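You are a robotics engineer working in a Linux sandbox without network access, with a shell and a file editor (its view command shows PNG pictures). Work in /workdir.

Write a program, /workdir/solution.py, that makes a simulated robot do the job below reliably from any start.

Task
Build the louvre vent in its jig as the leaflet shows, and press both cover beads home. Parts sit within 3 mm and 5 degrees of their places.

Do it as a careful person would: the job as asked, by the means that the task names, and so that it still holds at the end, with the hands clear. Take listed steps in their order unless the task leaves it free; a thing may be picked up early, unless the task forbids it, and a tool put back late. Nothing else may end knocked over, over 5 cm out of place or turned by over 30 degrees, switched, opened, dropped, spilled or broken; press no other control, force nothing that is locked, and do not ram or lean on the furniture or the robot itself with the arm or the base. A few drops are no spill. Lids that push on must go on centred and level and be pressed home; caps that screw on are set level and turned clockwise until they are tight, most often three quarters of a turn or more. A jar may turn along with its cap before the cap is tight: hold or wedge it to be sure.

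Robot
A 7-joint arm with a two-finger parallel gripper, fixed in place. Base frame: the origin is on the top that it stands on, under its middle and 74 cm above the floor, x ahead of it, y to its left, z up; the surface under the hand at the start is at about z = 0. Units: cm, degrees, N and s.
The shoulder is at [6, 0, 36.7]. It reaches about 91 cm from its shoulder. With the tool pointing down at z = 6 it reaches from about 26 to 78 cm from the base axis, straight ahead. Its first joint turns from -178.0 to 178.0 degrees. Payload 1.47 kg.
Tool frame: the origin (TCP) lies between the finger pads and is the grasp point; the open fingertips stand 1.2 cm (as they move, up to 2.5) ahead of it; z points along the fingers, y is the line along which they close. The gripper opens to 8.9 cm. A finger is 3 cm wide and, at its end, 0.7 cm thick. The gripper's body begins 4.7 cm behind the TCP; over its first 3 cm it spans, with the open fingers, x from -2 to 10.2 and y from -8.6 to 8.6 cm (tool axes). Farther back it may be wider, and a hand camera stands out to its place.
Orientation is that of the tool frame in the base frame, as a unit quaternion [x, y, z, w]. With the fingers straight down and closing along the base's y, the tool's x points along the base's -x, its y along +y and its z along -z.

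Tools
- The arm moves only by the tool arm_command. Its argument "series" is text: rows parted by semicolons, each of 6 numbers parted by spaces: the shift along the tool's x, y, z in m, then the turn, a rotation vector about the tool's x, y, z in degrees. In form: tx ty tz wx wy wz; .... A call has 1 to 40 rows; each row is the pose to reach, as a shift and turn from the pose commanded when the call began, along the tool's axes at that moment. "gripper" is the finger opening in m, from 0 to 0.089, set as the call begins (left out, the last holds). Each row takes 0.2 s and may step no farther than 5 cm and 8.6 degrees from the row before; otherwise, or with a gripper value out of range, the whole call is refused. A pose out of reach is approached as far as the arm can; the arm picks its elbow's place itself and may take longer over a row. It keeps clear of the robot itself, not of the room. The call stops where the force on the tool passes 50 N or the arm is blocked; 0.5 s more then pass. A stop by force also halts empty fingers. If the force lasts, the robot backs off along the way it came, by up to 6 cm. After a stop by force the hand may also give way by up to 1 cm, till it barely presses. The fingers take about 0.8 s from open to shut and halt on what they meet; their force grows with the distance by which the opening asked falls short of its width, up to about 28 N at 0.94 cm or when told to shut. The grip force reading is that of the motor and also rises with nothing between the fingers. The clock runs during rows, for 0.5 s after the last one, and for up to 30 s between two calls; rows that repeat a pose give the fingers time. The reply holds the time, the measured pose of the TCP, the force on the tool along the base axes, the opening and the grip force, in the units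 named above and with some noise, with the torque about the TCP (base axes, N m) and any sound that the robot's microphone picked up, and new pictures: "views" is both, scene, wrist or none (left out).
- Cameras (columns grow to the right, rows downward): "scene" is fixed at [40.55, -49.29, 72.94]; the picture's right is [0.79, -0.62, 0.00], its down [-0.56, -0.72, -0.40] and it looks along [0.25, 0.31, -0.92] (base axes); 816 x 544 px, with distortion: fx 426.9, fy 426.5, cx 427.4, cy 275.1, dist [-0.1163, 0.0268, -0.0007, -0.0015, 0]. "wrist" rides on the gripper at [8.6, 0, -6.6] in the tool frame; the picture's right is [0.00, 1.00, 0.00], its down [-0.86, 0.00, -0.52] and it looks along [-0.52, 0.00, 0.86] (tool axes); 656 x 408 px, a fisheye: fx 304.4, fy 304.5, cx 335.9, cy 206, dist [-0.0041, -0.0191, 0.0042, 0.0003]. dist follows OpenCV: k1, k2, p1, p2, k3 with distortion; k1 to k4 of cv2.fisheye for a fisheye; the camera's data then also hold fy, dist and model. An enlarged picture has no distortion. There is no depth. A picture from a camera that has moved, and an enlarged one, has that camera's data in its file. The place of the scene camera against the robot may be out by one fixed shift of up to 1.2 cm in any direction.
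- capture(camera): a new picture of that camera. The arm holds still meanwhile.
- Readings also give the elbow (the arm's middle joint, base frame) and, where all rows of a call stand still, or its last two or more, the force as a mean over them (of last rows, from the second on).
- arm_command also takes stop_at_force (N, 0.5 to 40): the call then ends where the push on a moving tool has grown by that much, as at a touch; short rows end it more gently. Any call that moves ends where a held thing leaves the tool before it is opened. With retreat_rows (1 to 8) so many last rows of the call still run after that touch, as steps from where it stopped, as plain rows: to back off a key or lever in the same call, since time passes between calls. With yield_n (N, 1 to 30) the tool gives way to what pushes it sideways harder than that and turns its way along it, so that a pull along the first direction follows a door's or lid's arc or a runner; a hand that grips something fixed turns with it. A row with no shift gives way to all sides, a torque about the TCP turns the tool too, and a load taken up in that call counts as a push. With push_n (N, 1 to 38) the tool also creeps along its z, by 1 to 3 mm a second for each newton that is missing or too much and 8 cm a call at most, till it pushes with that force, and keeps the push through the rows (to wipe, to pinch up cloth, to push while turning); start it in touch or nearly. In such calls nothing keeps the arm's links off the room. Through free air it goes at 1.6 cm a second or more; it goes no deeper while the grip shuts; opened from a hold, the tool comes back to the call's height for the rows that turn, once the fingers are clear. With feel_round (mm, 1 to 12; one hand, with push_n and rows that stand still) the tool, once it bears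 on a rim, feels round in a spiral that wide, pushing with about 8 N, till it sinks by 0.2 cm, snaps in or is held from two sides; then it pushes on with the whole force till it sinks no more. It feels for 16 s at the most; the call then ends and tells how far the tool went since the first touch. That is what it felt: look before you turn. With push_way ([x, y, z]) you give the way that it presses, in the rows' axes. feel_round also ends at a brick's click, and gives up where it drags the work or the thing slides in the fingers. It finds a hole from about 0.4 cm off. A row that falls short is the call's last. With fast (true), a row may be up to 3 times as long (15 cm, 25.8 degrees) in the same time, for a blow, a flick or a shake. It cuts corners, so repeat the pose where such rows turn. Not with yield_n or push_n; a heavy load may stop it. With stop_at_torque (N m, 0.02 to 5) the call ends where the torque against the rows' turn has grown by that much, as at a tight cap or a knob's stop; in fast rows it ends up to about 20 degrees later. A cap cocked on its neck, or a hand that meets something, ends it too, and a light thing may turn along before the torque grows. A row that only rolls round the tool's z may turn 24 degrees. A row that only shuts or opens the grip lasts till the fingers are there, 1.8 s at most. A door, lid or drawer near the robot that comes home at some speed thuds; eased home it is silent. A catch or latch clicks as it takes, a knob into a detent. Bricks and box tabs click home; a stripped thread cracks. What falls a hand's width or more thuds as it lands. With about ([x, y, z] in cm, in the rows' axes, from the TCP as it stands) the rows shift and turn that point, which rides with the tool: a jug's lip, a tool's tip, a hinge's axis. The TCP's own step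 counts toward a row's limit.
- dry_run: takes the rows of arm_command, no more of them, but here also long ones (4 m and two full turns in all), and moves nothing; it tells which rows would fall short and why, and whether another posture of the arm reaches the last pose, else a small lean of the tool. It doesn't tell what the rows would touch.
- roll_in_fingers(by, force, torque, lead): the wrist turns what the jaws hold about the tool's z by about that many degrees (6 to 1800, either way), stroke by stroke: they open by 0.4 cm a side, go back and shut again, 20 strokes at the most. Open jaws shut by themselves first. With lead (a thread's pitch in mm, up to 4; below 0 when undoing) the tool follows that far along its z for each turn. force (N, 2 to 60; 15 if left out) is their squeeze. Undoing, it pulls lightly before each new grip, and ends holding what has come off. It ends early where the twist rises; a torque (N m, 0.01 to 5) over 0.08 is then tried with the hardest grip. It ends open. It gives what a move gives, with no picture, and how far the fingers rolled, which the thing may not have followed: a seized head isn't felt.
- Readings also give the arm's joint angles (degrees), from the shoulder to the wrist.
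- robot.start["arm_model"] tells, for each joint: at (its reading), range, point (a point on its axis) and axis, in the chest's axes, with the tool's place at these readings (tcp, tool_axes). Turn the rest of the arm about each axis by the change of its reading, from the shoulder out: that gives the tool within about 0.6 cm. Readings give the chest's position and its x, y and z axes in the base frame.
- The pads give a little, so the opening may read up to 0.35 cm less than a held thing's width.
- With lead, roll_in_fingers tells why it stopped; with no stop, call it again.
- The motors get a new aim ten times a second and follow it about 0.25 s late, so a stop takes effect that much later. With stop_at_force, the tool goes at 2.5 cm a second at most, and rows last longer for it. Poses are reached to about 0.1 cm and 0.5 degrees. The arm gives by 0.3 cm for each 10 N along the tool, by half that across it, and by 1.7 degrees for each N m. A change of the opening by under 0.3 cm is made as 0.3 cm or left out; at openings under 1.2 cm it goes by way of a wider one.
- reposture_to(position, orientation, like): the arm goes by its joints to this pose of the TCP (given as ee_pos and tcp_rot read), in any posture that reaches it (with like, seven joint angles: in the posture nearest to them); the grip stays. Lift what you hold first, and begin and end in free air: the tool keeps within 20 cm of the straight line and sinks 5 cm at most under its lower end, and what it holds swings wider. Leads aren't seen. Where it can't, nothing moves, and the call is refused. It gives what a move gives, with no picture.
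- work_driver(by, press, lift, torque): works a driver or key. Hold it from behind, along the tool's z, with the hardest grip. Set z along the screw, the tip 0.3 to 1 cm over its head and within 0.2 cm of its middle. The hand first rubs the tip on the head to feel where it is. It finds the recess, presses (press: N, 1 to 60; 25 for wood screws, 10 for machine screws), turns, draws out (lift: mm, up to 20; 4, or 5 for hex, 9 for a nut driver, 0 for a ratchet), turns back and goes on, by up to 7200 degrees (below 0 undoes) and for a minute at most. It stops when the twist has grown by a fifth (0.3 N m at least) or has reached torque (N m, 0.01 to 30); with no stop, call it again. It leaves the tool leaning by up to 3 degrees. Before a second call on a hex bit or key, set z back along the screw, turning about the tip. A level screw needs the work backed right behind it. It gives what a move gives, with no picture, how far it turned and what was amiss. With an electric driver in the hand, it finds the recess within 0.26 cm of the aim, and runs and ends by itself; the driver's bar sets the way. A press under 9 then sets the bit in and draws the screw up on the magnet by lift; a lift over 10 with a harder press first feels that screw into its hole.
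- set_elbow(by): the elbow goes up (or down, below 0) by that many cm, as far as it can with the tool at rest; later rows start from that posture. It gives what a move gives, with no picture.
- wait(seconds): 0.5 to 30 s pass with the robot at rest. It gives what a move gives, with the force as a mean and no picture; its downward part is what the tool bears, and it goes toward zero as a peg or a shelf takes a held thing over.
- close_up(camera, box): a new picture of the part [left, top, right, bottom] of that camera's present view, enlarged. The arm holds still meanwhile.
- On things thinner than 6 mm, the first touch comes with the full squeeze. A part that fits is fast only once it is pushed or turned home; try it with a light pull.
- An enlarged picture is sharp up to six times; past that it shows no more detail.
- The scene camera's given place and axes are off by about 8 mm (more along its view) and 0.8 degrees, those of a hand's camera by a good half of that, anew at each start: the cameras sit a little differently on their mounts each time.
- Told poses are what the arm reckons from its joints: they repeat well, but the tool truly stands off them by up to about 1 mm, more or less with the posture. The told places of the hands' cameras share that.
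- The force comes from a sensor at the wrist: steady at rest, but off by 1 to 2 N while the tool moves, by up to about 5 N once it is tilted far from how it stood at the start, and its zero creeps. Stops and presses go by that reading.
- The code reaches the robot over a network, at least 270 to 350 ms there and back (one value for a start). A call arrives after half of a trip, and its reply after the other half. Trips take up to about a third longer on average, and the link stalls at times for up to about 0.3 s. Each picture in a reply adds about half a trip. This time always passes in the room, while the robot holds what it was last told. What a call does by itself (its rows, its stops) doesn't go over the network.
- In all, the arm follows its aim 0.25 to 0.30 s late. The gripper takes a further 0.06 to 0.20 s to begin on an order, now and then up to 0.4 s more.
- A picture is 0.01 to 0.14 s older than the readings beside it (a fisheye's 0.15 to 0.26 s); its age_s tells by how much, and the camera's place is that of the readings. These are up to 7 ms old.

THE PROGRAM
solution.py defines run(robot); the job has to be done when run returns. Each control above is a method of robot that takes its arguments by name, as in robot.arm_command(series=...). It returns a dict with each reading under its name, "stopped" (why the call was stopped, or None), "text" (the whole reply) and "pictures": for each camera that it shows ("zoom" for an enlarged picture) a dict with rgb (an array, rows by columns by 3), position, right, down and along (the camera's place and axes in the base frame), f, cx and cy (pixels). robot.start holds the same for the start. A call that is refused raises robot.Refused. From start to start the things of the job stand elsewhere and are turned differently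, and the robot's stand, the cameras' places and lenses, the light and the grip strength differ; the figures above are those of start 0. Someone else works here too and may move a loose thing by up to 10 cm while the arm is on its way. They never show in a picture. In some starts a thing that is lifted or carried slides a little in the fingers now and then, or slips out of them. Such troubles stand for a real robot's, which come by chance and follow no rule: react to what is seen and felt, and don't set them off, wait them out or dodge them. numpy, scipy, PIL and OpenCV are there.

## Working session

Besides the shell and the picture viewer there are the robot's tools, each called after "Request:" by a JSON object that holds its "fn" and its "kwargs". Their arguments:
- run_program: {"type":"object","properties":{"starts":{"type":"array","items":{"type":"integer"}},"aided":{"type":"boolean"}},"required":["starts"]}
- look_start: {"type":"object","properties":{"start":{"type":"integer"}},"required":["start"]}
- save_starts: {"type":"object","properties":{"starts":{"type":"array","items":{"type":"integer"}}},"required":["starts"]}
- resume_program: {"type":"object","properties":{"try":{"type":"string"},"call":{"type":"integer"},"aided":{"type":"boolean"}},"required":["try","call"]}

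Start 0 reads:
time_s: 0.0
ee_pos: [22.74, -29.45, 29.67]
tcp_rot: [0.0, 1.0, 0.0, 0.001]
ft_force: [0.0, 0.0, 0.0]
wrist_torque: [0.0, 0.0, 0.0]
gripper_width: 8.89
gripper_force: 0.2
joint angles: [-65.1, -23.8, 4.4, 145.3, 2.2, 58.5, 117.8]
elbow: [3.41, 6.61, 65.61]
chest position: [-0.0, -0.01, 36.71]
chest axes: [[1.0, -0.0002, 0.0], [0.0002, 1.0, 0.0], [0.0, 0.0, 1.0]]
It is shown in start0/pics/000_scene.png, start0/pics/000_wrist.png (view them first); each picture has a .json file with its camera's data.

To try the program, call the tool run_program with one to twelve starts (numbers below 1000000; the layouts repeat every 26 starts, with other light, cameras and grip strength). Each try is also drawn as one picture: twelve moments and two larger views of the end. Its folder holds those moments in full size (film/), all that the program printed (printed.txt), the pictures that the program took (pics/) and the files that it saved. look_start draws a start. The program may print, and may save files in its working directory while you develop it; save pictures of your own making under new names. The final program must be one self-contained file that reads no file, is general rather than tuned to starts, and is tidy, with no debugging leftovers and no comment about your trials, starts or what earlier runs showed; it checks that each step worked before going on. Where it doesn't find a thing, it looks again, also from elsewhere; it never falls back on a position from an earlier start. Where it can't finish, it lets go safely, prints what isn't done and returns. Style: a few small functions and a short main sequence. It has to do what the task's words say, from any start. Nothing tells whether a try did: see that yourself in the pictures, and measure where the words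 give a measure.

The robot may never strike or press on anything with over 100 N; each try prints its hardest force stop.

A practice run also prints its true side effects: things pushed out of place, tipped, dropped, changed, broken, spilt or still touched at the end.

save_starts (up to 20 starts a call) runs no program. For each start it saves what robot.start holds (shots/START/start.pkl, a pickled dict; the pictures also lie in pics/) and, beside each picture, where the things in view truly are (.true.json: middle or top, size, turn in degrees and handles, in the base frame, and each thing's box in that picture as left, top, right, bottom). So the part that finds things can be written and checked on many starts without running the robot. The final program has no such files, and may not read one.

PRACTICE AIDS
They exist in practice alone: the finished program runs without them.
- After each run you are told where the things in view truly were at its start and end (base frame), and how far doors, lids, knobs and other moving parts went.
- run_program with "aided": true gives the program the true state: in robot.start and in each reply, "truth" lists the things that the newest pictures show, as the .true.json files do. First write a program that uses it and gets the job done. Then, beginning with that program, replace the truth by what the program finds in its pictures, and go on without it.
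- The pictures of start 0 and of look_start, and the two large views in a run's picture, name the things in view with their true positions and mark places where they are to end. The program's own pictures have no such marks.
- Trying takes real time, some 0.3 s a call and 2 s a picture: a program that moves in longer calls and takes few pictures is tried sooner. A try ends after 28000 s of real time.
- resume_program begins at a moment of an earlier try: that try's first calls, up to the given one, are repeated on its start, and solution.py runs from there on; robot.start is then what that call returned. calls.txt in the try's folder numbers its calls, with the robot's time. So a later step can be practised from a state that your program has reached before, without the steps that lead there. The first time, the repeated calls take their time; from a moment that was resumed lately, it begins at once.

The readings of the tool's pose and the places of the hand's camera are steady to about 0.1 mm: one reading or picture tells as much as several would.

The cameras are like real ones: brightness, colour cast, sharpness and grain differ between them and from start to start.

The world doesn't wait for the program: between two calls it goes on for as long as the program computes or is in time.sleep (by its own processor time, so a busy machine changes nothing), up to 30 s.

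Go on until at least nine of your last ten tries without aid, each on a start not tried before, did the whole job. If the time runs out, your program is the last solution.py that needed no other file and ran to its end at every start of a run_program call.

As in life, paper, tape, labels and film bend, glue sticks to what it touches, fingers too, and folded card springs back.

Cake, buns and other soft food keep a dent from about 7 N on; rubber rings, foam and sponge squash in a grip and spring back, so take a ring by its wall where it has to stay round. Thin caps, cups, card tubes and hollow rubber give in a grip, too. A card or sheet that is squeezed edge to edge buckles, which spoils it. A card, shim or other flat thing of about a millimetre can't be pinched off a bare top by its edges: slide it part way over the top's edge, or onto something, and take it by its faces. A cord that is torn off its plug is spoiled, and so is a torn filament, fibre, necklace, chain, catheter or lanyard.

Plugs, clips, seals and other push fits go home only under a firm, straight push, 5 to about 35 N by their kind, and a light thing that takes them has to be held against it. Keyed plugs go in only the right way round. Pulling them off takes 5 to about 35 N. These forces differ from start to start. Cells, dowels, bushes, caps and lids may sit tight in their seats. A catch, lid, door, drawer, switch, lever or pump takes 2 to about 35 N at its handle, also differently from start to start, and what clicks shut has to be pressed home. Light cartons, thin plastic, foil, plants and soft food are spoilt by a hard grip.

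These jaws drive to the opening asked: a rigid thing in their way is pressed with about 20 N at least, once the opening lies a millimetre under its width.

```bash
cd /workdir; ls -laR . | head -50; cat start0/pics/*.json
```

```text
.:
total 16
drwxr-xr-x  4 agent agent 4096 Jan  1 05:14 .
drwxr-xr-x 22 root  root  4096 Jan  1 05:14 ..
drwxr-xr-x  2 agent agent 4096 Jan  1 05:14 pics
drwxr-xr-x  3 agent agent 4096 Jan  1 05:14 start0

./pics:
total 8
drwxr-xr-x 2 agent agent 4096 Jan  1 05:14 .
drwxr-xr-x 4 agent agent 4096 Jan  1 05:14 ..

./start0:
total 12
drwxr-xr-x 3 agent agent 4096 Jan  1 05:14 .
drwxr-xr-x 4 agent agent 4096 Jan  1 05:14 ..
drwxr-xr-x 2 agent agent 4096 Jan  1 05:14 pics

./start0/pics:
total 972
drwxr-xr-x 2 agent agent   4096 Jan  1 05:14 .
drwxr-xr-x 3 agent agent   4096 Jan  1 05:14 ..
-rw-r--r-- 1 agent agent    275 Jan  1  1970 000_scene.json
-rw-r--r-- 1 agent agent 620895 Jan  1  1970 000_scene.png
-rw-r--r-- 1 agent agent    272 Jan  1  1970 000_wrist.json
-rw-r--r-- 1 agent agent 353136 Jan  1  1970 000_wrist.png
{"position": [40.55, -49.29, 72.94], "right": [0.7877, -0.6161, 0.0], "down": [-0.5648, -0.7222, -0.3993], "along": [0.246, 0.3145, -0.9168], "f": 426.9, "cx": 427.4, "cy": 275.1, "fy": 426.5, "dist": [-0.1163, 0.0268, -0.0007, -0.0015, 0], "model": "radial", "age_s": 0.043}{"position": [14.18, -29.43, 36.33], "right": [0.0021, 1.0, -0.0008], "down": [0.8556, -0.0014, 0.5176], "along": [0.5176, -0.0018, -0.8556], "f": 304.4, "cx": 335.9, "cy": 206.0, "fy": 304.5, "dist": [-0.0041, -0.0191, 0.0042, 0.0003], "model": "fisheye", "age_s": 0.212}
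```

View /workdir/start0/pics/000_scene.png

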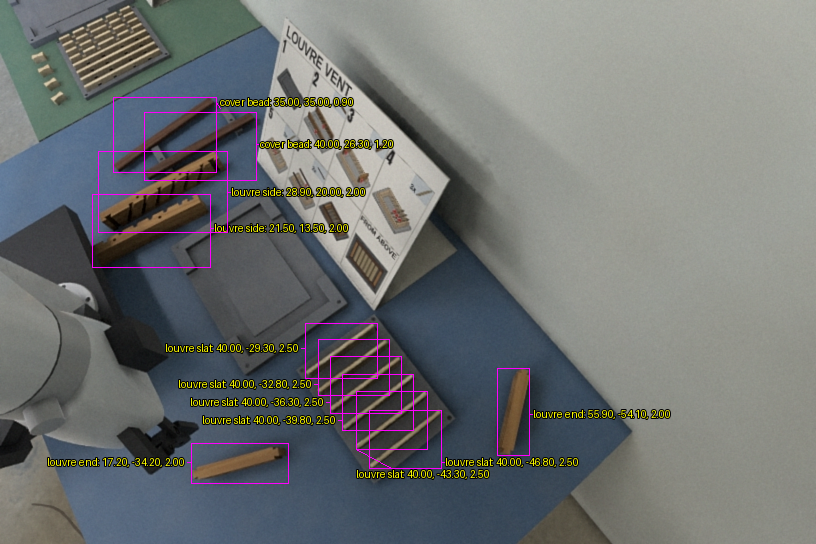

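View /workdir/start0/pics/000_wrist.png

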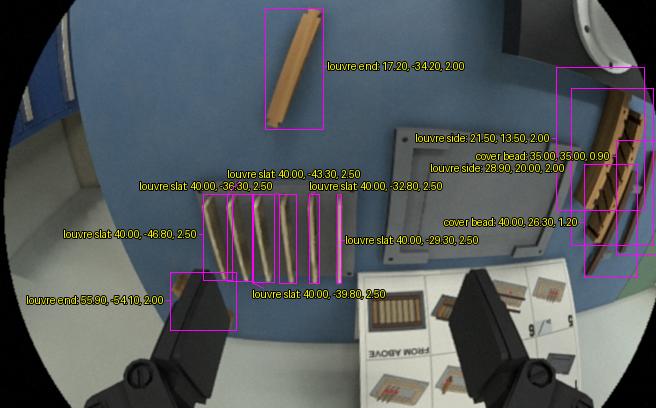

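Request:
{"fn": "save_starts", "kwargs": {"starts": [0,1,2,3,4,5,6,7,8,9,10,11,12]}}

```text
shots/0: start.pkl, pics/000_scene.true.json, pics/000_wrist.true.json
shots/1: start.pkl, pics/000_scene.true.json, pics/000_wrist.true.json
shots/2: start.pkl, pics/000_scene.true.json, pics/000_wrist.true.json
shots/3: start.pkl, pics/000_scene.true.json, pics/000_wrist.true.json
shots/4: start.pkl, pics/000_scene.true.json, pics/000_wrist.true.json
shots/5: start.pkl, pics/000_scene.true.json, pics/000_wrist.true.json
shots/6: start.pkl, pics/000_scene.true.json, pics/000_wrist.true.json
shots/7: start.pkl, pics/000_scene.true.json, pics/000_wrist.true.json
shots/8: start.pkl, pics/000_scene.true.json, pics/000_wrist.true.json
shots/9: start.pkl, pics/000_scene.true.json, pics/000_wrist.true.json
shots/10: start.pkl, pics/000_scene.true.json, pics/000_wrist.true.json
shots/11: start.pkl, pics/000_scene.true.json, pics/000_wrist.true.json
shots/12: start.pkl, pics/000_scene.true.json, pics/000_wrist.true.json
```

```bash
cd /workdir; nproc; free -g; python3 -c "
import sys,cv2,numpy,scipy;print(sys.version,cv2.__version__,numpy.__version__,scipy.__version__)"; pip list 2>/dev/null; which gcc g++ cc
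```

```text
2
               total        used        free      shared  buff/cache   available
Mem:               3           0           3           0           0           3
Swap:              0           0           0
3.13.15 (main, Aug  5 2026, 12:25:43) [GCC 15.3.0] 4.12.0 2.3.5 1.16.1which: no gcc in (/usr/local/sbin:/usr/local/bin:/usr/sbin:/usr/bin:/sbin:/bin)
which: no g++ in (/usr/local/sbin:/usr/local/bin:/usr/sbin:/usr/bin:/sbin:/bin)
which: no cc in (/usr/local/sbin:/usr/local/bin:/usr/sbin:/usr/bin:/sbin:/bin)
```

```bash
cd /workdir; ls shots/0 shots/0/pics; cat shots/0/pics/000_scene.true.json; python3 -c "
import pickle
s=pickle.load(open('shots/0/start.pkl','rb'))
for k,v in s.items():
    if k!='pictures': print(k,':',v)
for k,v in s['pictures'].items():
    print(k,{a:b for a,b in v.items() if a!='rgb'})
"
```

```text
shots/0:
pics
start.pkl

shots/0/pics:
000_scene.json
000_scene.png
000_scene.true.json
000_wrist.json
000_wrist.png
000_wrist.true.json
{"time_s": 0.0, "things": [{"name": "louvre slat", "centre": [40.0, -29.3, 2.5], "size": [0.6, 13.2, 4.0], "yaw": -90.0, "tilt": 0, "foot_top_z": [0.5, 4.5], "box": [305, 323, 377, 378]}, {"name": "louvre slat", "centre": [40.0, -32.8, 2.5], "size": [0.6, 13.2, 4.0], "yaw": -90.0, "tilt": 0, "foot_top_z": [0.5, 4.5], "box": [318, 339, 389, 395]}, {"name": "louvre slat", "centre": [40.0, -36.3, 2.5], "size": [0.6, 13.2, 4.0], "yaw": -90.0, "tilt": 0, "foot_top_z": [0.5, 4.5], "box": [330, 356, 401, 413]}, {"name": "louvre slat", "centre": [40.0, -39.8, 2.5], "size": [0.6, 13.2, 4.0], "yaw": -90.0, "tilt": 0, "foot_top_z": [0.5, 4.5], "box": [342, 374, 413, 430]}, {"name": "louvre slat", "centre": [40.0, -43.3, 2.5], "size": [0.6, 13.2, 4.0], "yaw": -90.0, "tilt": 0, "foot_top_z": [0.5, 4.5], "box": [356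, 391, 427, 449]}, {"name": "louvre slat", "centre": [40.0, -46.8, 2.5], "size": [0.6, 13.2, 4.0], "yaw": -90.0, "tilt": 0, "foot_top_z": [0.5, 4.5], "box": [369, 410, 441, 468]}, {"name": "louvre side", "centre": [21.5, 13.5, 2.0], "size": [25.4, 2.2, 4.0], "yaw": -7.0, "tilt": 0, "foot_top_z": [0.0, 4.0], "box": [92, 194, 210, 267]}, {"name": "louvre end", "centre": [17.2, -34.2, 2.0], "size": [1.8, 13.4, 4.0], "yaw": -111.0, "tilt": 0, "foot_top_z": [0.0, 4.0], "box": [191, 443, 288, 483]}, {"name": "louvre side", "centre": [28.9, 20.0, 2.0], "size": [25.4, 2.2, 4.0], "yaw": -3.0, "tilt": 0, "foot_top_z": [0.0, 4.0], "box": [98, 151, 227, 232]}, {"name": "louvre end", "centre": [55.9, -54.1, 2.0], "size": [1.8, 13.4, 4.0], "yaw": 125.0, "tilt": 0, "foot_top_z": [0.0, 4.0], "box": [497, 368, 529, 455]}, {"name": "cover bead", "centre": [40.0, 26.3, 1.2], "size": [25.4, 2.2, 1.8], "yaw": 0.0, "tilt": 0, "foot_top_z": [0.3, 2.1], "box": [144, 112, 256, 180]}, {"name": "cover bead", "centre": [35.0, 35.0, 0.9], "size": [25.4, 2.2, 1.8], "yaw": -171.0, "tilt": 0, "foot_top_z": [0.0, 1.8], "box": [113, 97, 216, 172]}]}stopped : None
text : time_s: 0.0
ee_pos: [22.74, -29.45, 29.67]
tcp_rot: [0.0, 1.0, 0.0, 0.001]
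ft_force: [0.0, 0.0, 0.0]
wrist_torque: [0.0, 0.0, 0.0]
gripper_width: 8.89
gripper_force: 0.2
joint angles: [-65.1, -23.8, 4.4, 145.3, 2.2, 58.5, 117.8]
elbow: [3.41, 6.61, 65.61]
chest position: [-0.0, -0.01, 36.71]
chest axes: [[1.0, -0.0002, 0.0], [0.0002, 1.0, 0.0], [0.0, 0.0, 1.0]]
time_s : 0.0
ee_pos : [22.74, -29.45, 29.67]
tcp_rot : [0.0, 1.0, 0.0, 0.001]
ft_force : [0.0, 0.0, 0.0]
wrist_torque : [0.0, 0.0, 0.0]
gripper_width : 8.89
gripper_force : 0.2
joint angles : [-65.1, -23.8, 4.4, 145.3, 2.2, 58.5, 117.8]
elbow : [3.41, 6.61, 65.61]
chest position : [-0.0, -0.01, 36.71]
chest axes : [[1.0, -0.0002, 0.0], [0.0002, 1.0, 0.0], [0.0, 0.0, 1.0]]
arm_model : {'at': [-65.12, -23.83, 4.39, 145.26, 2.15, 58.45, 117.76], 'range': [[-175.0, 175.0], [-116.0, 118.0], [-175.0, 175.0], [-3.0, 181.0], [-175.0, 175.0], [-95.0, 178.0], [-175.0, 175.0]], 'point': [[6.0, 0.0, 0.0], [6.0, 0.0, 0.0], [1.02, 10.74, 26.81], [3.4, 6.56, 28.92], [19.16, -22.72, 17.64], [19.16, -22.72, 17.64], [22.72, -29.45, 7.95]], 'axis': [[0.0, 0.0, 1.0], [0.9072, 0.4207, 0.0], [-0.1699, 0.3665, 0.9148], [0.8751, 0.483, -0.0309], [0.3979, -0.7543, -0.5222], [0.8848, 0.466, 0.0011], [0.0015, -0.0006, -1.0]], 'slides': [False, False, False, False, False, False, False], 'tcp': [22.74, -29.46, -7.03], 'tool_axes': [[-1.0, -0.0002, -0.0015], [-0.0002, 1.0, -0.0006], [0.0015, -0.0006, -1.0]]}
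scene {'position': array([ 40.55, -49.29,  72.94]), 'right': array([ 0.7877, -0.6161,  0.    ]), 'down': array([-0.5648, -0.7222, -0.3993]), 'along': array([ 0.246 ,  0.3145, -0.9168]), 'f': 426.9, 'cx': 427.4, 'cy': 275.1, 'fy': 426.5, 'dist': array([-0.1163,  0.0268, -0.0007, -0.0015,  0.    ]), 'model': 'radial', 'age_s': 0.043}
wrist {'position': array([ 14.18, -29.43,  36.33]), 'right': array([ 2.1e-03,  1.0e+00, -8.0e-04]), 'down': array([ 0.8556, -0.0014,  0.5176]), 'along': array([ 0.5176, -0.0018, -0.8556]), 'f': 304.4, 'cx': 335.9, 'cy': 206.0, 'fy': 304.5, 'dist': array([-0.0041, -0.0191,  0.0042,  0.0003]), 'model': 'fisheye', 'age_s': 0.212}
```

Request:
{"fn": "save_starts", "kwargs": {"starts": [13,14,15,16,17,18,19,20,21,22,23,24,25]}}

```text
shots/13: start.pkl, pics/000_scene.true.json, pics/000_wrist.true.json
shots/14: start.pkl, pics/000_scene.true.json, pics/000_wrist.true.json
shots/15: start.pkl, pics/000_scene.true.json, pics/000_wrist.true.json
shots/16: start.pkl, pics/000_scene.true.json, pics/000_wrist.true.json
shots/17: start.pkl, pics/000_scene.true.json, pics/000_wrist.true.json
shots/18: start.pkl, pics/000_scene.true.json, pics/000_wrist.true.json
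shots/19: start.pkl, pics/000_scene.true.json, pics/000_wrist.true.json
shots/20: start.pkl, pics/000_scene.true.json, pics/000_wrist.true.json
shots/21: start.pkl, pics/000_scene.true.json, pics/000_wrist.true.json
shots/22: start.pkl, pics/000_scene.true.json, pics/000_wrist.true.json
shots/23: start.pkl, pics/000_scene.true.json, pics/000_wrist.true.json
shots/24: start.pkl, pics/000_scene.true.json, pics/000_wrist.true.json
shots/25: start.pkl, pics/000_scene.true.json, pics/000_wrist.true.json
```

```bash
cd /workdir; mkdir -p dev; cat > dev/mont.py <<'E'
import pickle,cv2,numpy as np,json
for g in range(0,26,6):
    ims=[]
    for i in range(g,min(g+6,26)):
        s=pickle.load(open(f'shots/{i}/start.pkl','rb'))
        im=np.ascontiguousarray(s['pictures']['scene']['rgb'][:,:,::-1])
        cv2.putText(im,str(i),(10,30),0,1,(0,0,255),2)
        ims.append(im)
    while len(ims)<6: ims.append(np.zeros_like(ims[0]))
    cv2.imwrite(f'dev/m{g}.png',np.vstack([np.hstack(ims[k:k+2]) for k in (0,2,4)]))
for i in range(26):
    s=pickle.load(open(f'shots/{i}/start.pkl','rb'))
    print(i,s['ee_pos'],s['tcp_rot'],s['joint angles'],s['pictures']['scene']['position'],s['pictures']['scene']['along'],s['pictures']['scene']['rgb'].shape,s['pictures']['wrist']['f'])
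    T={}
    for c in('scene','wrist'):
        for t in json.load(open(f'shots/{i}/pics/000_{c}.true.json'))['things']:
            T[(t['name'],tuple(t['centre']))]=t
    for n in ['louvre slat','louvre side','louvre end','cover bead']:
        L=[t for t in T.values() if t['name']==n]
        if n=='louvre slat': print('   ',len(L),n,L[0]['centre'],L[-1]['centre'],L[0]['yaw'],L[0]['size'])
        else: print('   ',n,[(t['centre'],t['yaw']) for t in L],L[0]['size'])
    print('   ',set(t['name'] for t in T.values())-set(['louvre slat','louvre side','louvre end','cover bead']))
E
python3 dev/mont.py
```

```text
0 [22.74, -29.45, 29.67] [0.0, 1.0, 0.0, 0.001] [-65.1, -23.8, 4.4, 145.3, 2.2, 58.5, 117.8] [ 40.55 -49.29  72.94] [ 0.246   0.3145 -0.9168] (544, 816, 3) 304.4
    6 louvre slat [40.0, -29.3, 2.5] [40.0, -46.8, 2.5] -90.0 [0.6, 13.2, 4.0]
    louvre side [([21.5, 13.5, 2.0], -7.0), ([28.9, 20.0, 2.0], -3.0)] [25.4, 2.2, 4.0]
    louvre end [([17.2, -34.2, 2.0], -111.0), ([55.9, -54.1, 2.0], 125.0)] [1.8, 13.4, 4.0]
    cover bead [([40.0, 26.3, 1.2], 0.0), ([35.0, 35.0, 0.9], -171.0)] [25.4, 2.2, 1.8]
    set()
1 [46.27, 1.25, 26.54] [0.0, 1.0, 0.0, 0.0] [83.8, -37.1, -74.6, 133.9, -40.3, 64.0, -146.7] [ 39.29 -48.73  57.29] [-0.3174  0.5647 -0.7618] (544, 816, 3) 304.4
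    6 louvre slat [35.0, -19.3, 2.5] [35.0, -36.8, 2.5] -90.0 [0.6, 13.2, 4.0]
    louvre side [([25.5, 23.1, 2.0], 1.0), ([29.4, 29.7, 2.0], 6.0)] [25.4, 2.2, 4.0]
    louvre end [([23.6, -31.8, 2.0], -179.0), ([10.9, -20.5, 2.0], 145.0)] [1.8, 13.4, 4.0]
    cover bead [([35.0, 36.3, 1.2], 0.0), ([32.9, 49.1, 1.0], 39.0)] [25.4, 2.2, 1.8]
    {'leaflet'}
2 [43.53, -15.7, 32.54] [0.0, 1.0, 0.0, 0.001] [-61.8, -14.8, 36.4, 129.6, 9.8, 62.7, 149.2] [ 4.95 48.97 73.01] [-0.0215 -0.4573 -0.889 ] (544, 816, 3) 304.4
    6 louvre slat [41.9, 14.7, 2.5] [54.3, 2.3, 2.5] -45.0 [0.6, 13.2, 4.0]
    louvre side [([4.7, 36.0, 2.0], 43.0), ([-9.0, 66.3, 2.0], -137.0)] [25.4, 2.2, 4.0]
    louvre end [([29.4, -18.7, 2.0], 7.0), ([66.5, 3.6, 2.0], -22.0)] [1.8, 13.4, 4.0]
    cover bead [([2.6, 54.0, 1.2], 45.0), ([-1.2, 57.8, 1.2], 45.0)] [25.4, 2.2, 1.8]
    set()
3 [19.79, 35.31, 27.51] [-0.002, 1.0, 0.0, 0.001] [62.6, -13.8, 5.9, 140.3, 1.6, 53.3, -112.8] [21.63 49.19 56.94] [-0.1657 -0.3635 -0.9167] (544, 816, 3) 304.4
    6 louvre slat [41.9, 7.6, 2.5] [54.3, -4.8, 2.5] -45.0 [0.6, 13.2, 4.0]
    louvre side [([5.5, 29.7, 2.0], 58.0), ([-2.6, 35.0, 2.0], 58.0)] [25.4, 2.2, 4.0]
    louvre end [([41.6, -17.6, 2.0], 113.0), ([27.5, -0.9, 2.0], -47.0)] [1.8, 13.4, 4.0]
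    cover bead [([-8.2, 42.4, 1.1], 36.0), ([-13.3, 48.0, 0.9], -134.0)] [25.4, 2.2, 1.8]
    {'leaflet'}
4 [42.56, 9.8, 31.82] [-0.001, 1.0, -0.001, 0.001] [89.5, -42.7, -62.0, 133.1, -38.5, 74.3, -132.5] [21.25 49.25 73.02] [-0.3328 -0.3338 -0.882 ] (544, 816, 3) 304.4
    6 louvre slat [41.9, 14.7, 2.5] [54.3, 2.3, 2.5] -45.0 [0.6, 13.2, 4.0]
    louvre side [([1.9, 34.0, 2.0], 58.0), ([2.1, 43.8, 2.0], 45.0)] [25.4, 2.2, 4.0]
    louvre end [([34.3, -15.6, 2.0], -2.0), ([65.4, -1.5, 2.0], -131.0)] [1.8, 13.4, 4.0]
    cover bead [([6.3, 58.1, 1.1], 57.0), ([-8.5, 57.1, 1.1], -124.0)] [25.4, 2.2, 1.8]
    {'leaflet'}
5 [15.94, -38.07, 30.87] [0.0, 1.0, 0.0, 0.0] [-80.2, -13.4, 4.6, 134.1, 1.2, 59.2, 103.7] [40.23 48.74 73.16] [ 0.1003 -0.5648 -0.8191] (544, 816, 3) 304.4
    6 louvre slat [40.0, -29.3, 2.5] [40.0, -46.8, 2.5] -90.0 [0.6, 13.2, 4.0]
    louvre side [([31.8, 11.7, 2.0], -2.0), ([38.6, 20.7, 2.0], -176.0)] [25.4, 2.2, 4.0]
    louvre end [([26.1, -38.3, 2.0], -175.0), ([18.4, -29.7, 2.0], 16.0)] [1.8, 13.4, 4.0]
    cover bead [([40.0, 26.3, 1.2], 0.0), ([41.1, 39.6, 1.0], -145.0)] [25.4, 2.2, 1.8]
    set()
6 [46.15, -3.71, 28.06] [0.001, 1.0, 0.0, 0.001] [76.4, -39.0, -72.4, 132.5, -40.6, 67.3, -153.1] [ 22.7  -63.9   73.17] [ 0.3091  0.489  -0.8157] (544, 816, 3) 304.4
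    6 louvre slat [40.0, -24.3, 2.5] [40.0, -41.8, 2.5] -90.0 [0.6, 13.2, 4.0]
    louvre side [([29.0, 17.1, 2.0], -7.0), ([31.8, 23.7, 2.0], 176.0)] [25.4, 2.2, 4.0]
    louvre end [([12.3, -27.9, 2.0], -123.0), ([16.9, -45.5, 2.0], 101.0)] [1.8, 13.4, 4.0]
    cover bead [([40.0, 31.3, 1.2], 0.0), ([29.2, 47.3, 0.9], -27.0)] [25.4, 2.2, 1.8]
    {'leaflet'}
7 [40.25, -34.16, 24.67] [0.001, 1.0, 0.0, 0.0] [-38.9, 8.1, -6.2, 121.1, 1.2, 50.8, 134.3] [  6.5  -64.22  73.52] [ 0.666   0.3457 -0.661 ] (544, 816, 3) 304.4
    6 louvre slat [40.0, -39.3, 2.5] [40.0, -56.8, 2.5] -90.0 [0.6, 13.2, 4.0]
    louvre side [([27.2, 2.7, 2.0], -7.0), ([22.1, 10.6, 2.0], -8.0)] [25.4, 2.2, 4.0]
    louvre end [([22.4, -31.7, 2.0], -165.0), ([28.6, -52.8, 2.0], -10.0)] [1.8, 13.4, 4.0]
    cover bead [([29.1, 30.0, 0.9], 2.0), ([40.0, 21.7, 1.2], 0.0)] [25.4, 2.2, 1.8]
    {'leaflet'}
8 [29.65, -36.82, 27.66] [-0.001, 1.0, 0.0, 0.0] [-58.7, -2.6, 1.4, 128.6, 0.0, 54.0, 122.6] [22.82 63.91 73.22] [ 0.3649 -0.483  -0.796 ] (544, 816, 3) 304.4
    6 louvre slat [35.0, -34.3, 2.5] [35.0, -51.8, 2.5] -90.0 [0.6, 13.2, 4.0]
    louvre side [([25.6, 6.9, 2.0], -12.0), ([21.3, 14.2, 2.0], 3.0)] [25.4, 2.2, 4.0]
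    louvre end [([19.7, -33.7, 2.0], 27.0), ([32.2, -60.3, 2.0], -79.0)] [1.8, 13.4, 4.0]
    cover bead [([35.0, 21.3, 1.2], 0.0), ([31.0, 30.4, 1.1], -173.0)] [25.4, 2.2, 1.8]
    {'leaflet'}
9 [32.84, -30.45, 30.83] [0.0, 1.0, 0.0, 0.0] [-53.4, -10.9, 4.6, 131.8, 1.0, 59.1, 130.6] [39.04 63.95 73.27] [-0.4281 -0.4671 -0.7736] (544, 816, 3) 304.4
    6 louvre slat [40.0, -19.3, 2.5] [40.0, -36.8, 2.5] -90.0 [0.6, 13.2, 4.0]
    louvre side [([28.4, 22.5, 2.0], -176.0), ([26.5, 29.6, 2.0], 9.0)] [25.4, 2.2, 4.0]
    louvre end [([20.2, 2.4, 2.0], -150.0), ([12.9, -20.2, 2.0], 141.0)] [1.8, 13.4, 4.0]
    cover bead [([40.0, 36.3, 1.2], 0.0), ([37.1, 48.8, 1.0], -134.0)] [25.4, 2.2, 1.8]
    set()
10 [38.03, -28.69, 28.5] [0.0, 1.0, 0.0, 0.0] [-46.3, -4.7, 4.4, 129.4, 0.4, 55.3, 137.8] [39.52 49.01 73.05] [-0.2126 -0.4403 -0.8723] (544, 816, 3) 304.4
    6 louvre slat [35.0, -24.3, 2.5] [35.0, -41.8, 2.5] -90.0 [0.6, 13.2, 4.0]
    louvre side [([25.7, 17.9, 2.0], -4.0), ([19.7, 23.5, 2.0], -2.0)] [25.4, 2.2, 4.0]
    louvre end [([15.6, -39.5, 2.0], -69.0), ([19.7, -18.9, 2.0], 78.0)] [1.8, 13.4, 4.0]
    cover bead [([29.8, 30.5, 1.1], 10.0), ([48.0, 47.3, 0.9], 147.0)] [25.4, 2.2, 1.8]
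    {'leaflet'}
11 [31.82, -41.44, 33.75] [0.0, 1.0, 0.0, -0.001] [-58.1, 3.2, 0.1, 111.4, -0.1, 65.4, 122.0] [  6.1  -64.19  73.22] [ 0.4912  0.3591 -0.7936] (544, 816, 3) 304.4
    6 louvre slat [40.0, -34.2, 2.5] [40.0, -51.7, 2.5] -90.0 [0.6, 13.2, 4.0]
    louvre side [([31.8, 9.4, 2.0], -1.0), ([31.0, 13.4, 2.0], 0.0)] [25.4, 2.2, 4.0]
    louvre end [([17.3, -26.5, 2.0], -57.0), ([16.4, -50.5, 2.0], -173.0)] [1.8, 13.4, 4.0]
    cover bead [([41.0, 26.1, 1.2], 174.0), ([34.1, 17.7, 1.1], -5.0)] [25.4, 2.2, 1.8]
    set()
12 [35.36, -23.02, 24.06] [0.0, 1.0, 0.0, 0.0] [-44.6, -11.4, 6.4, 144.4, 1.8, 46.9, 140.5] [22.82 49.27 57.04] [ 0.3649 -0.3228 -0.8733] (544, 816, 3) 304.4
    6 louvre slat [63.1, -6.5, 2.5] [75.5, -18.9, 2.5] -45.0 [0.6, 13.2, 4.0]
    louvre side [([26.2, 11.8, 2.0], 51.0), ([22.1, 16.8, 2.0], 40.0)] [25.4, 2.2, 4.0]
    louvre end [([48.4, -13.7, 2.0], -92.0), ([63.2, -26.0, 2.0], -110.0)] [1.8, 13.4, 4.0]
    cover bead [([23.8, 32.7, 1.2], 45.0), ([14.5, 41.4, 1.0], 80.0)] [25.4, 2.2, 1.8]
    set()
13 [8.4, -42.13, 26.97] [0.0, 1.0, 0.0, 0.0] [-89.9, -4.9, 3.2, 132.4, 0.3, 52.6, 93.0] [ 38.72 -49.66  73.19] [-0.5664  0.1497 -0.8104] (544, 816, 3) 304.4
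    6 louvre slat [40.0, -29.2, 2.5] [40.0, -46.7, 2.5] -90.0 [0.6, 13.2, 4.0]
    louvre side [([23.5, 9.1, 2.0], 11.0), ([27.1, 19.0, 2.0], -4.0)] [25.4, 2.2, 4.0]
    louvre end [([3.5, -26.1, 2.0], -101.0), ([15.9, -36.5, 2.0], -167.0)] [1.8, 13.4, 4.0]
    cover bead [([40.0, 26.3, 1.2], 0.0), ([34.2, 37.4, 0.9], -176.0)] [25.4, 2.2, 1.8]
    set()
14 [53.2, -5.43, 24.42] [0.0, 1.0, 0.0, 0.001] [-81.9, 43.3, 86.9, 119.8, -48.2, 66.7, -152.4] [22.65 63.91 73.14] [ 0.293  -0.4811 -0.8263] (544, 816, 3) 304.4
    6 louvre slat [40.0, -24.3, 2.5] [40.0, -41.8, 2.5] -90.0 [0.6, 13.2, 4.0]
    louvre side [([21.7, 15.0, 2.0], -4.0), ([29.5, 22.9, 2.0], 1.0)] [25.4, 2.2, 4.0]
    louvre end [([21.7, -25.2, 2.0], -4.0), ([18.1, -38.2, 2.0], 102.0)] [1.8, 13.4, 4.0]
    cover bead [([40.0, 31.3, 1.2], 0.0), ([36.4, 45.6, 0.9], -38.0)] [25.4, 2.2, 1.8]
    {'leaflet'}
15 [45.18, 10.08, 34.86] [0.0, 1.0, 0.0, 0.0] [95.5, -41.6, -64.7, 124.7, -37.8, 78.9, -133.7] [22.82 49.32 73.02] [ 0.3663 -0.3015 -0.8803] (544, 816, 3) 304.4
    6 louvre slat [35.0, -24.3, 2.5] [35.0, -41.8, 2.5] -90.0 [0.6, 13.2, 4.0]
    louvre side [([21.1, 14.4, 2.0], 21.0), ([27.3, 27.3, 2.0], 0.0)] [25.4, 2.2, 4.0]
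    louvre end [([18.8, -23.2, 2.0], -133.0), ([32.6, -53.6, 2.0], 70.0)] [1.8, 13.4, 4.0]
    cover bead [([35.0, 31.3, 1.2], 0.0), ([28.8, 43.8, 0.9], 10.0)] [25.4, 2.2, 1.8]
    {'leaflet'}
16 [22.45, -38.88, 28.3] [0.0, 1.0, 0.0, 0.001] [-70.8, -6.0, 3.6, 131.2, 0.6, 54.7, 112.5] [40.61 63.66 73.31] [ 0.2683 -0.5991 -0.7544] (544, 816, 3) 304.4
    6 louvre slat [40.0, -29.3, 2.5] [40.0, -46.8, 2.5] -90.0 [0.6, 13.2, 4.0]
    louvre side [([32.1, 11.1, 2.0], 3.0), ([38.0, 20.4, 2.0], 1.0)] [25.4, 2.2, 4.0]
    louvre end [([16.5, -28.9, 2.0], 63.0), ([35.3, -54.3, 2.0], 126.0)] [1.8, 13.4, 4.0]
    cover bead [([40.0, 26.3, 1.2], 0.0), ([42.7, 40.6, 0.8], 139.0)] [25.4, 2.2, 1.8]
    set()
17 [29.18, -35.14, 25.4] [0.0, 1.0, -0.001, 0.0] [-59.0, -3.8, 2.4, 134.0, 0.1, 49.7, 123.3] [22.91 63.65 73.46] [ 0.4057 -0.5998 -0.6897] (544, 816, 3) 304.4
    6 louvre slat [40.0, -39.3, 2.5] [40.0, -56.8, 2.5] -90.0 [0.6, 13.2, 4.0]
    louvre side [([31.7, 2.8, 2.0], -7.0), ([26.3, 10.6, 2.0], -8.0)] [25.4, 2.2, 4.0]
    louvre end [([19.8, -40.2, 2.0], 143.0), ([24.6, -61.8, 2.0], 78.0)] [1.8, 13.4, 4.0]
    cover bead [([40.0, 16.3, 1.2], 0.0), ([37.0, 27.6, 0.8], -149.0)] [25.4, 2.2, 1.8]
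    {'leaflet'}
18 [41.12, -23.62, 24.98] [0.0, 1.0, 0.0, 0.0] [-36.9, -2.9, 2.9, 133.8, 0.2, 49.1, 145.9] [  6.29 -64.49  73.24] [ 0.5749  0.224  -0.787 ] (544, 816, 3) 304.4
    6 louvre slat [35.0, -19.3, 2.5] [35.0, -36.8, 2.5] -90.0 [0.6, 13.2, 4.0]
    louvre side [([22.3, 22.2, 2.0], 15.0), ([34.3, 30.6, 2.0], -174.0)] [25.4, 2.2, 4.0]
    louvre end [([8.1, -22.0, 2.0], -65.0), ([34.6, -44.5, 2.0], 135.0)] [1.8, 13.4, 4.0]
    cover bead [([35.0, 36.3, 1.2], 0.0), ([32.6, 40.9, 1.2], -4.0)] [25.4, 2.2, 1.8]
    {'leaflet'}
19 [22.54, -33.83, 33.21] [0.0, 1.0, 0.0, 0.0] [-70.0, -18.1, 5.5, 134.4, 1.9, 63.6, 114.5] [22.93 63.72 73.41] [ 0.4127 -0.5686 -0.7116] (544, 816, 3) 304.4
    6 louvre slat [40.0, -24.3, 2.5] [40.0, -41.8, 2.5] -90.0 [0.6, 13.2, 4.0]
    louvre side [([32.7, 15.6, 2.0], 174.0), ([23.0, 26.9, 2.0], 2.0)] [25.4, 2.2, 4.0]
    louvre end [([26.2, -45.1, 2.0], -174.0), ([23.1, -25.6, 2.0], 20.0)] [1.8, 13.4, 4.0]
    cover bead [([40.0, 31.3, 1.2], 0.0), ([49.3, 40.8, 0.9], 10.0)] [25.4, 2.2, 1.8]
    set()
20 [28.3, 24.03, 29.69] [0.001, 1.0, -0.001, -0.001] [39.7, -26.3, 6.9, 146.9, 3.6, 59.3, -135.8] [ 40.49 -48.76  73.19] [ 0.2171  0.5515 -0.8055] (544, 816, 3) 304.4
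    6 louvre slat [63.1, -6.5, 2.5] [75.5, -18.9, 2.5] -45.0 [0.6, 13.2, 4.0]
    louvre side [([30.7, 16.0, 2.0], -136.0), ([21.8, 19.0, 2.0], 61.0)] [25.4, 2.2, 4.0]
    louvre end [([53.3, -37.5, 2.0], -61.0), ([44.0, -21.4, 2.0], -34.0)] [1.8, 13.4, 4.0]
    cover bead [([23.8, 32.7, 1.2], 45.0), ([20.0, 36.6, 1.2], 45.0)] [25.4, 2.2, 1.8]
    {'leaflet'}
21 [45.13, -10.43, 28.76] [-0.001, 1.0, 0.0, 0.0] [-103.9, -54.1, 72.4, 129.8, 51.9, 79.2, 124.2] [ 22.74 -48.76  73.29] [ 0.329   0.5545 -0.7644] (544, 816, 3) 304.4
    6 louvre slat [70.2, -13.6, 2.5] [82.6, -26.0, 2.5] -45.0 [0.6, 13.2, 4.0]
    louvre side [([32.5, 8.8, 2.0], 47.0), ([30.8, 14.6, 2.0], 47.0)] [25.4, 2.2, 4.0]
    louvre end [([48.0, -23.7, 2.0], -138.0), ([46.5, -35.6, 2.0], 30.0)] [1.8, 13.4, 4.0]
    cover bead [([25.8, 33.9, 0.9], -135.0), ([30.0, 25.0, 1.2], 56.0)] [25.4, 2.2, 1.8]
    {'leaflet'}
22 [52.7, 8.74, 25.3] [0.001, 1.0, 0.0, 0.001] [-65.1, 38.8, 86.3, 119.7, -43.7, 65.1, -138.0] [  6.46 -63.82  57.77] [ 0.65    0.5259 -0.5486] (544, 816, 3) 304.4
    6 louvre slat [70.2, -13.6, 2.5] [82.6, -26.0, 2.5] -45.0 [0.6, 13.2, 4.0]
    louvre side [([33.9, 6.3, 2.0], 37.0), ([32.2, 15.5, 2.0], -139.0)] [25.4, 2.2, 4.0]
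    louvre end [([63.9, -26.9, 2.0], 95.0), ([47.1, -32.2, 2.0], 68.0)] [1.8, 13.4, 4.0]
    cover bead [([30.9, 25.7, 1.2], 45.0), ([28.9, 44.2, 0.9], 79.0)] [25.4, 2.2, 1.8]
    {'leaflet'}
23 [26.66, 33.05, 31.33] [0.0, 1.0, -0.001, 0.0] [51.9, -14.3, 5.7, 134.2, 1.6, 60.2, -123.4] [ 40.6  -48.68  73.29] [ 0.2658  0.5857 -0.7657] (544, 816, 3) 304.4
    6 louvre slat [35.0, 15.8, 2.5] [35.0, -1.7, 2.5] -90.0 [0.6, 13.2, 4.0]
    louvre side [([24.6, 60.0, 2.0], -2.0), ([20.2, 66.8, 2.0], -1.0)] [25.4, 2.2, 4.0]
    louvre end [([19.0, -5.0, 2.0], 107.0), ([55.2, 12.5, 2.0], -177.0)] [1.8, 13.4, 4.0]
    cover bead [([35.0, 71.3, 1.2], 0.0), ([24.5, 78.5, 1.1], 164.0)] [25.4, 2.2, 1.8]
    {'leaflet'}
24 [37.8, -22.12, 25.1] [0.0, 1.0, 0.001, 0.0] [-50.8, -10.1, 15.8, 140.8, 3.6, 49.1, 142.3] [  6.06 -49.86  73.03] [ 0.4756  0.0654 -0.8772] (544, 816, 3) 304.4
    6 louvre slat [40.0, -34.3, 2.5] [40.0, -51.8, 2.5] -90.0 [0.6, 13.2, 4.0]
    louvre side [([28.4, 6.0, 2.0], -11.0), ([30.6, 12.4, 2.0], 0.0)] [25.4, 2.2, 4.0]
    louvre end [([23.4, -42.4, 2.0], -35.0), ([9.7, -43.7, 2.0], 21.0)] [1.8, 13.4, 4.0]
    cover bead [([38.9, 20.5, 1.2], -6.0), ([40.0, 26.7, 1.2], 0.0)] [25.4, 2.2, 1.8]
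    {'leaflet'}
25 [45.41, -27.32, 25.23] [0.0, 1.0, 0.0, 0.001] [-11.1, 7.5, -24.3, 121.6, 4.1, 51.6, 142.2] [ 5.06 63.55 73.28] [ 0.0263 -0.6425 -0.7658] (544, 816, 3) 304.4
    6 louvre slat [63.1, -6.5, 2.5] [75.5, -18.9, 2.5] -45.0 [0.6, 13.2, 4.0]
    louvre side [([24.5, 7.6, 2.0], 67.0), ([22.4, 23.9, 2.0], 52.0)] [25.4, 2.2, 4.0]
    louvre end [([76.7, -32.0, 2.0], 154.0), ([58.7, -27.7, 2.0], 109.0)] [1.8, 13.4, 4.0]
    cover bead [([23.8, 32.7, 1.2], 45.0), ([14.1, 39.9, 1.0], -161.0)] [25.4, 2.2, 1.8]
    set()
```

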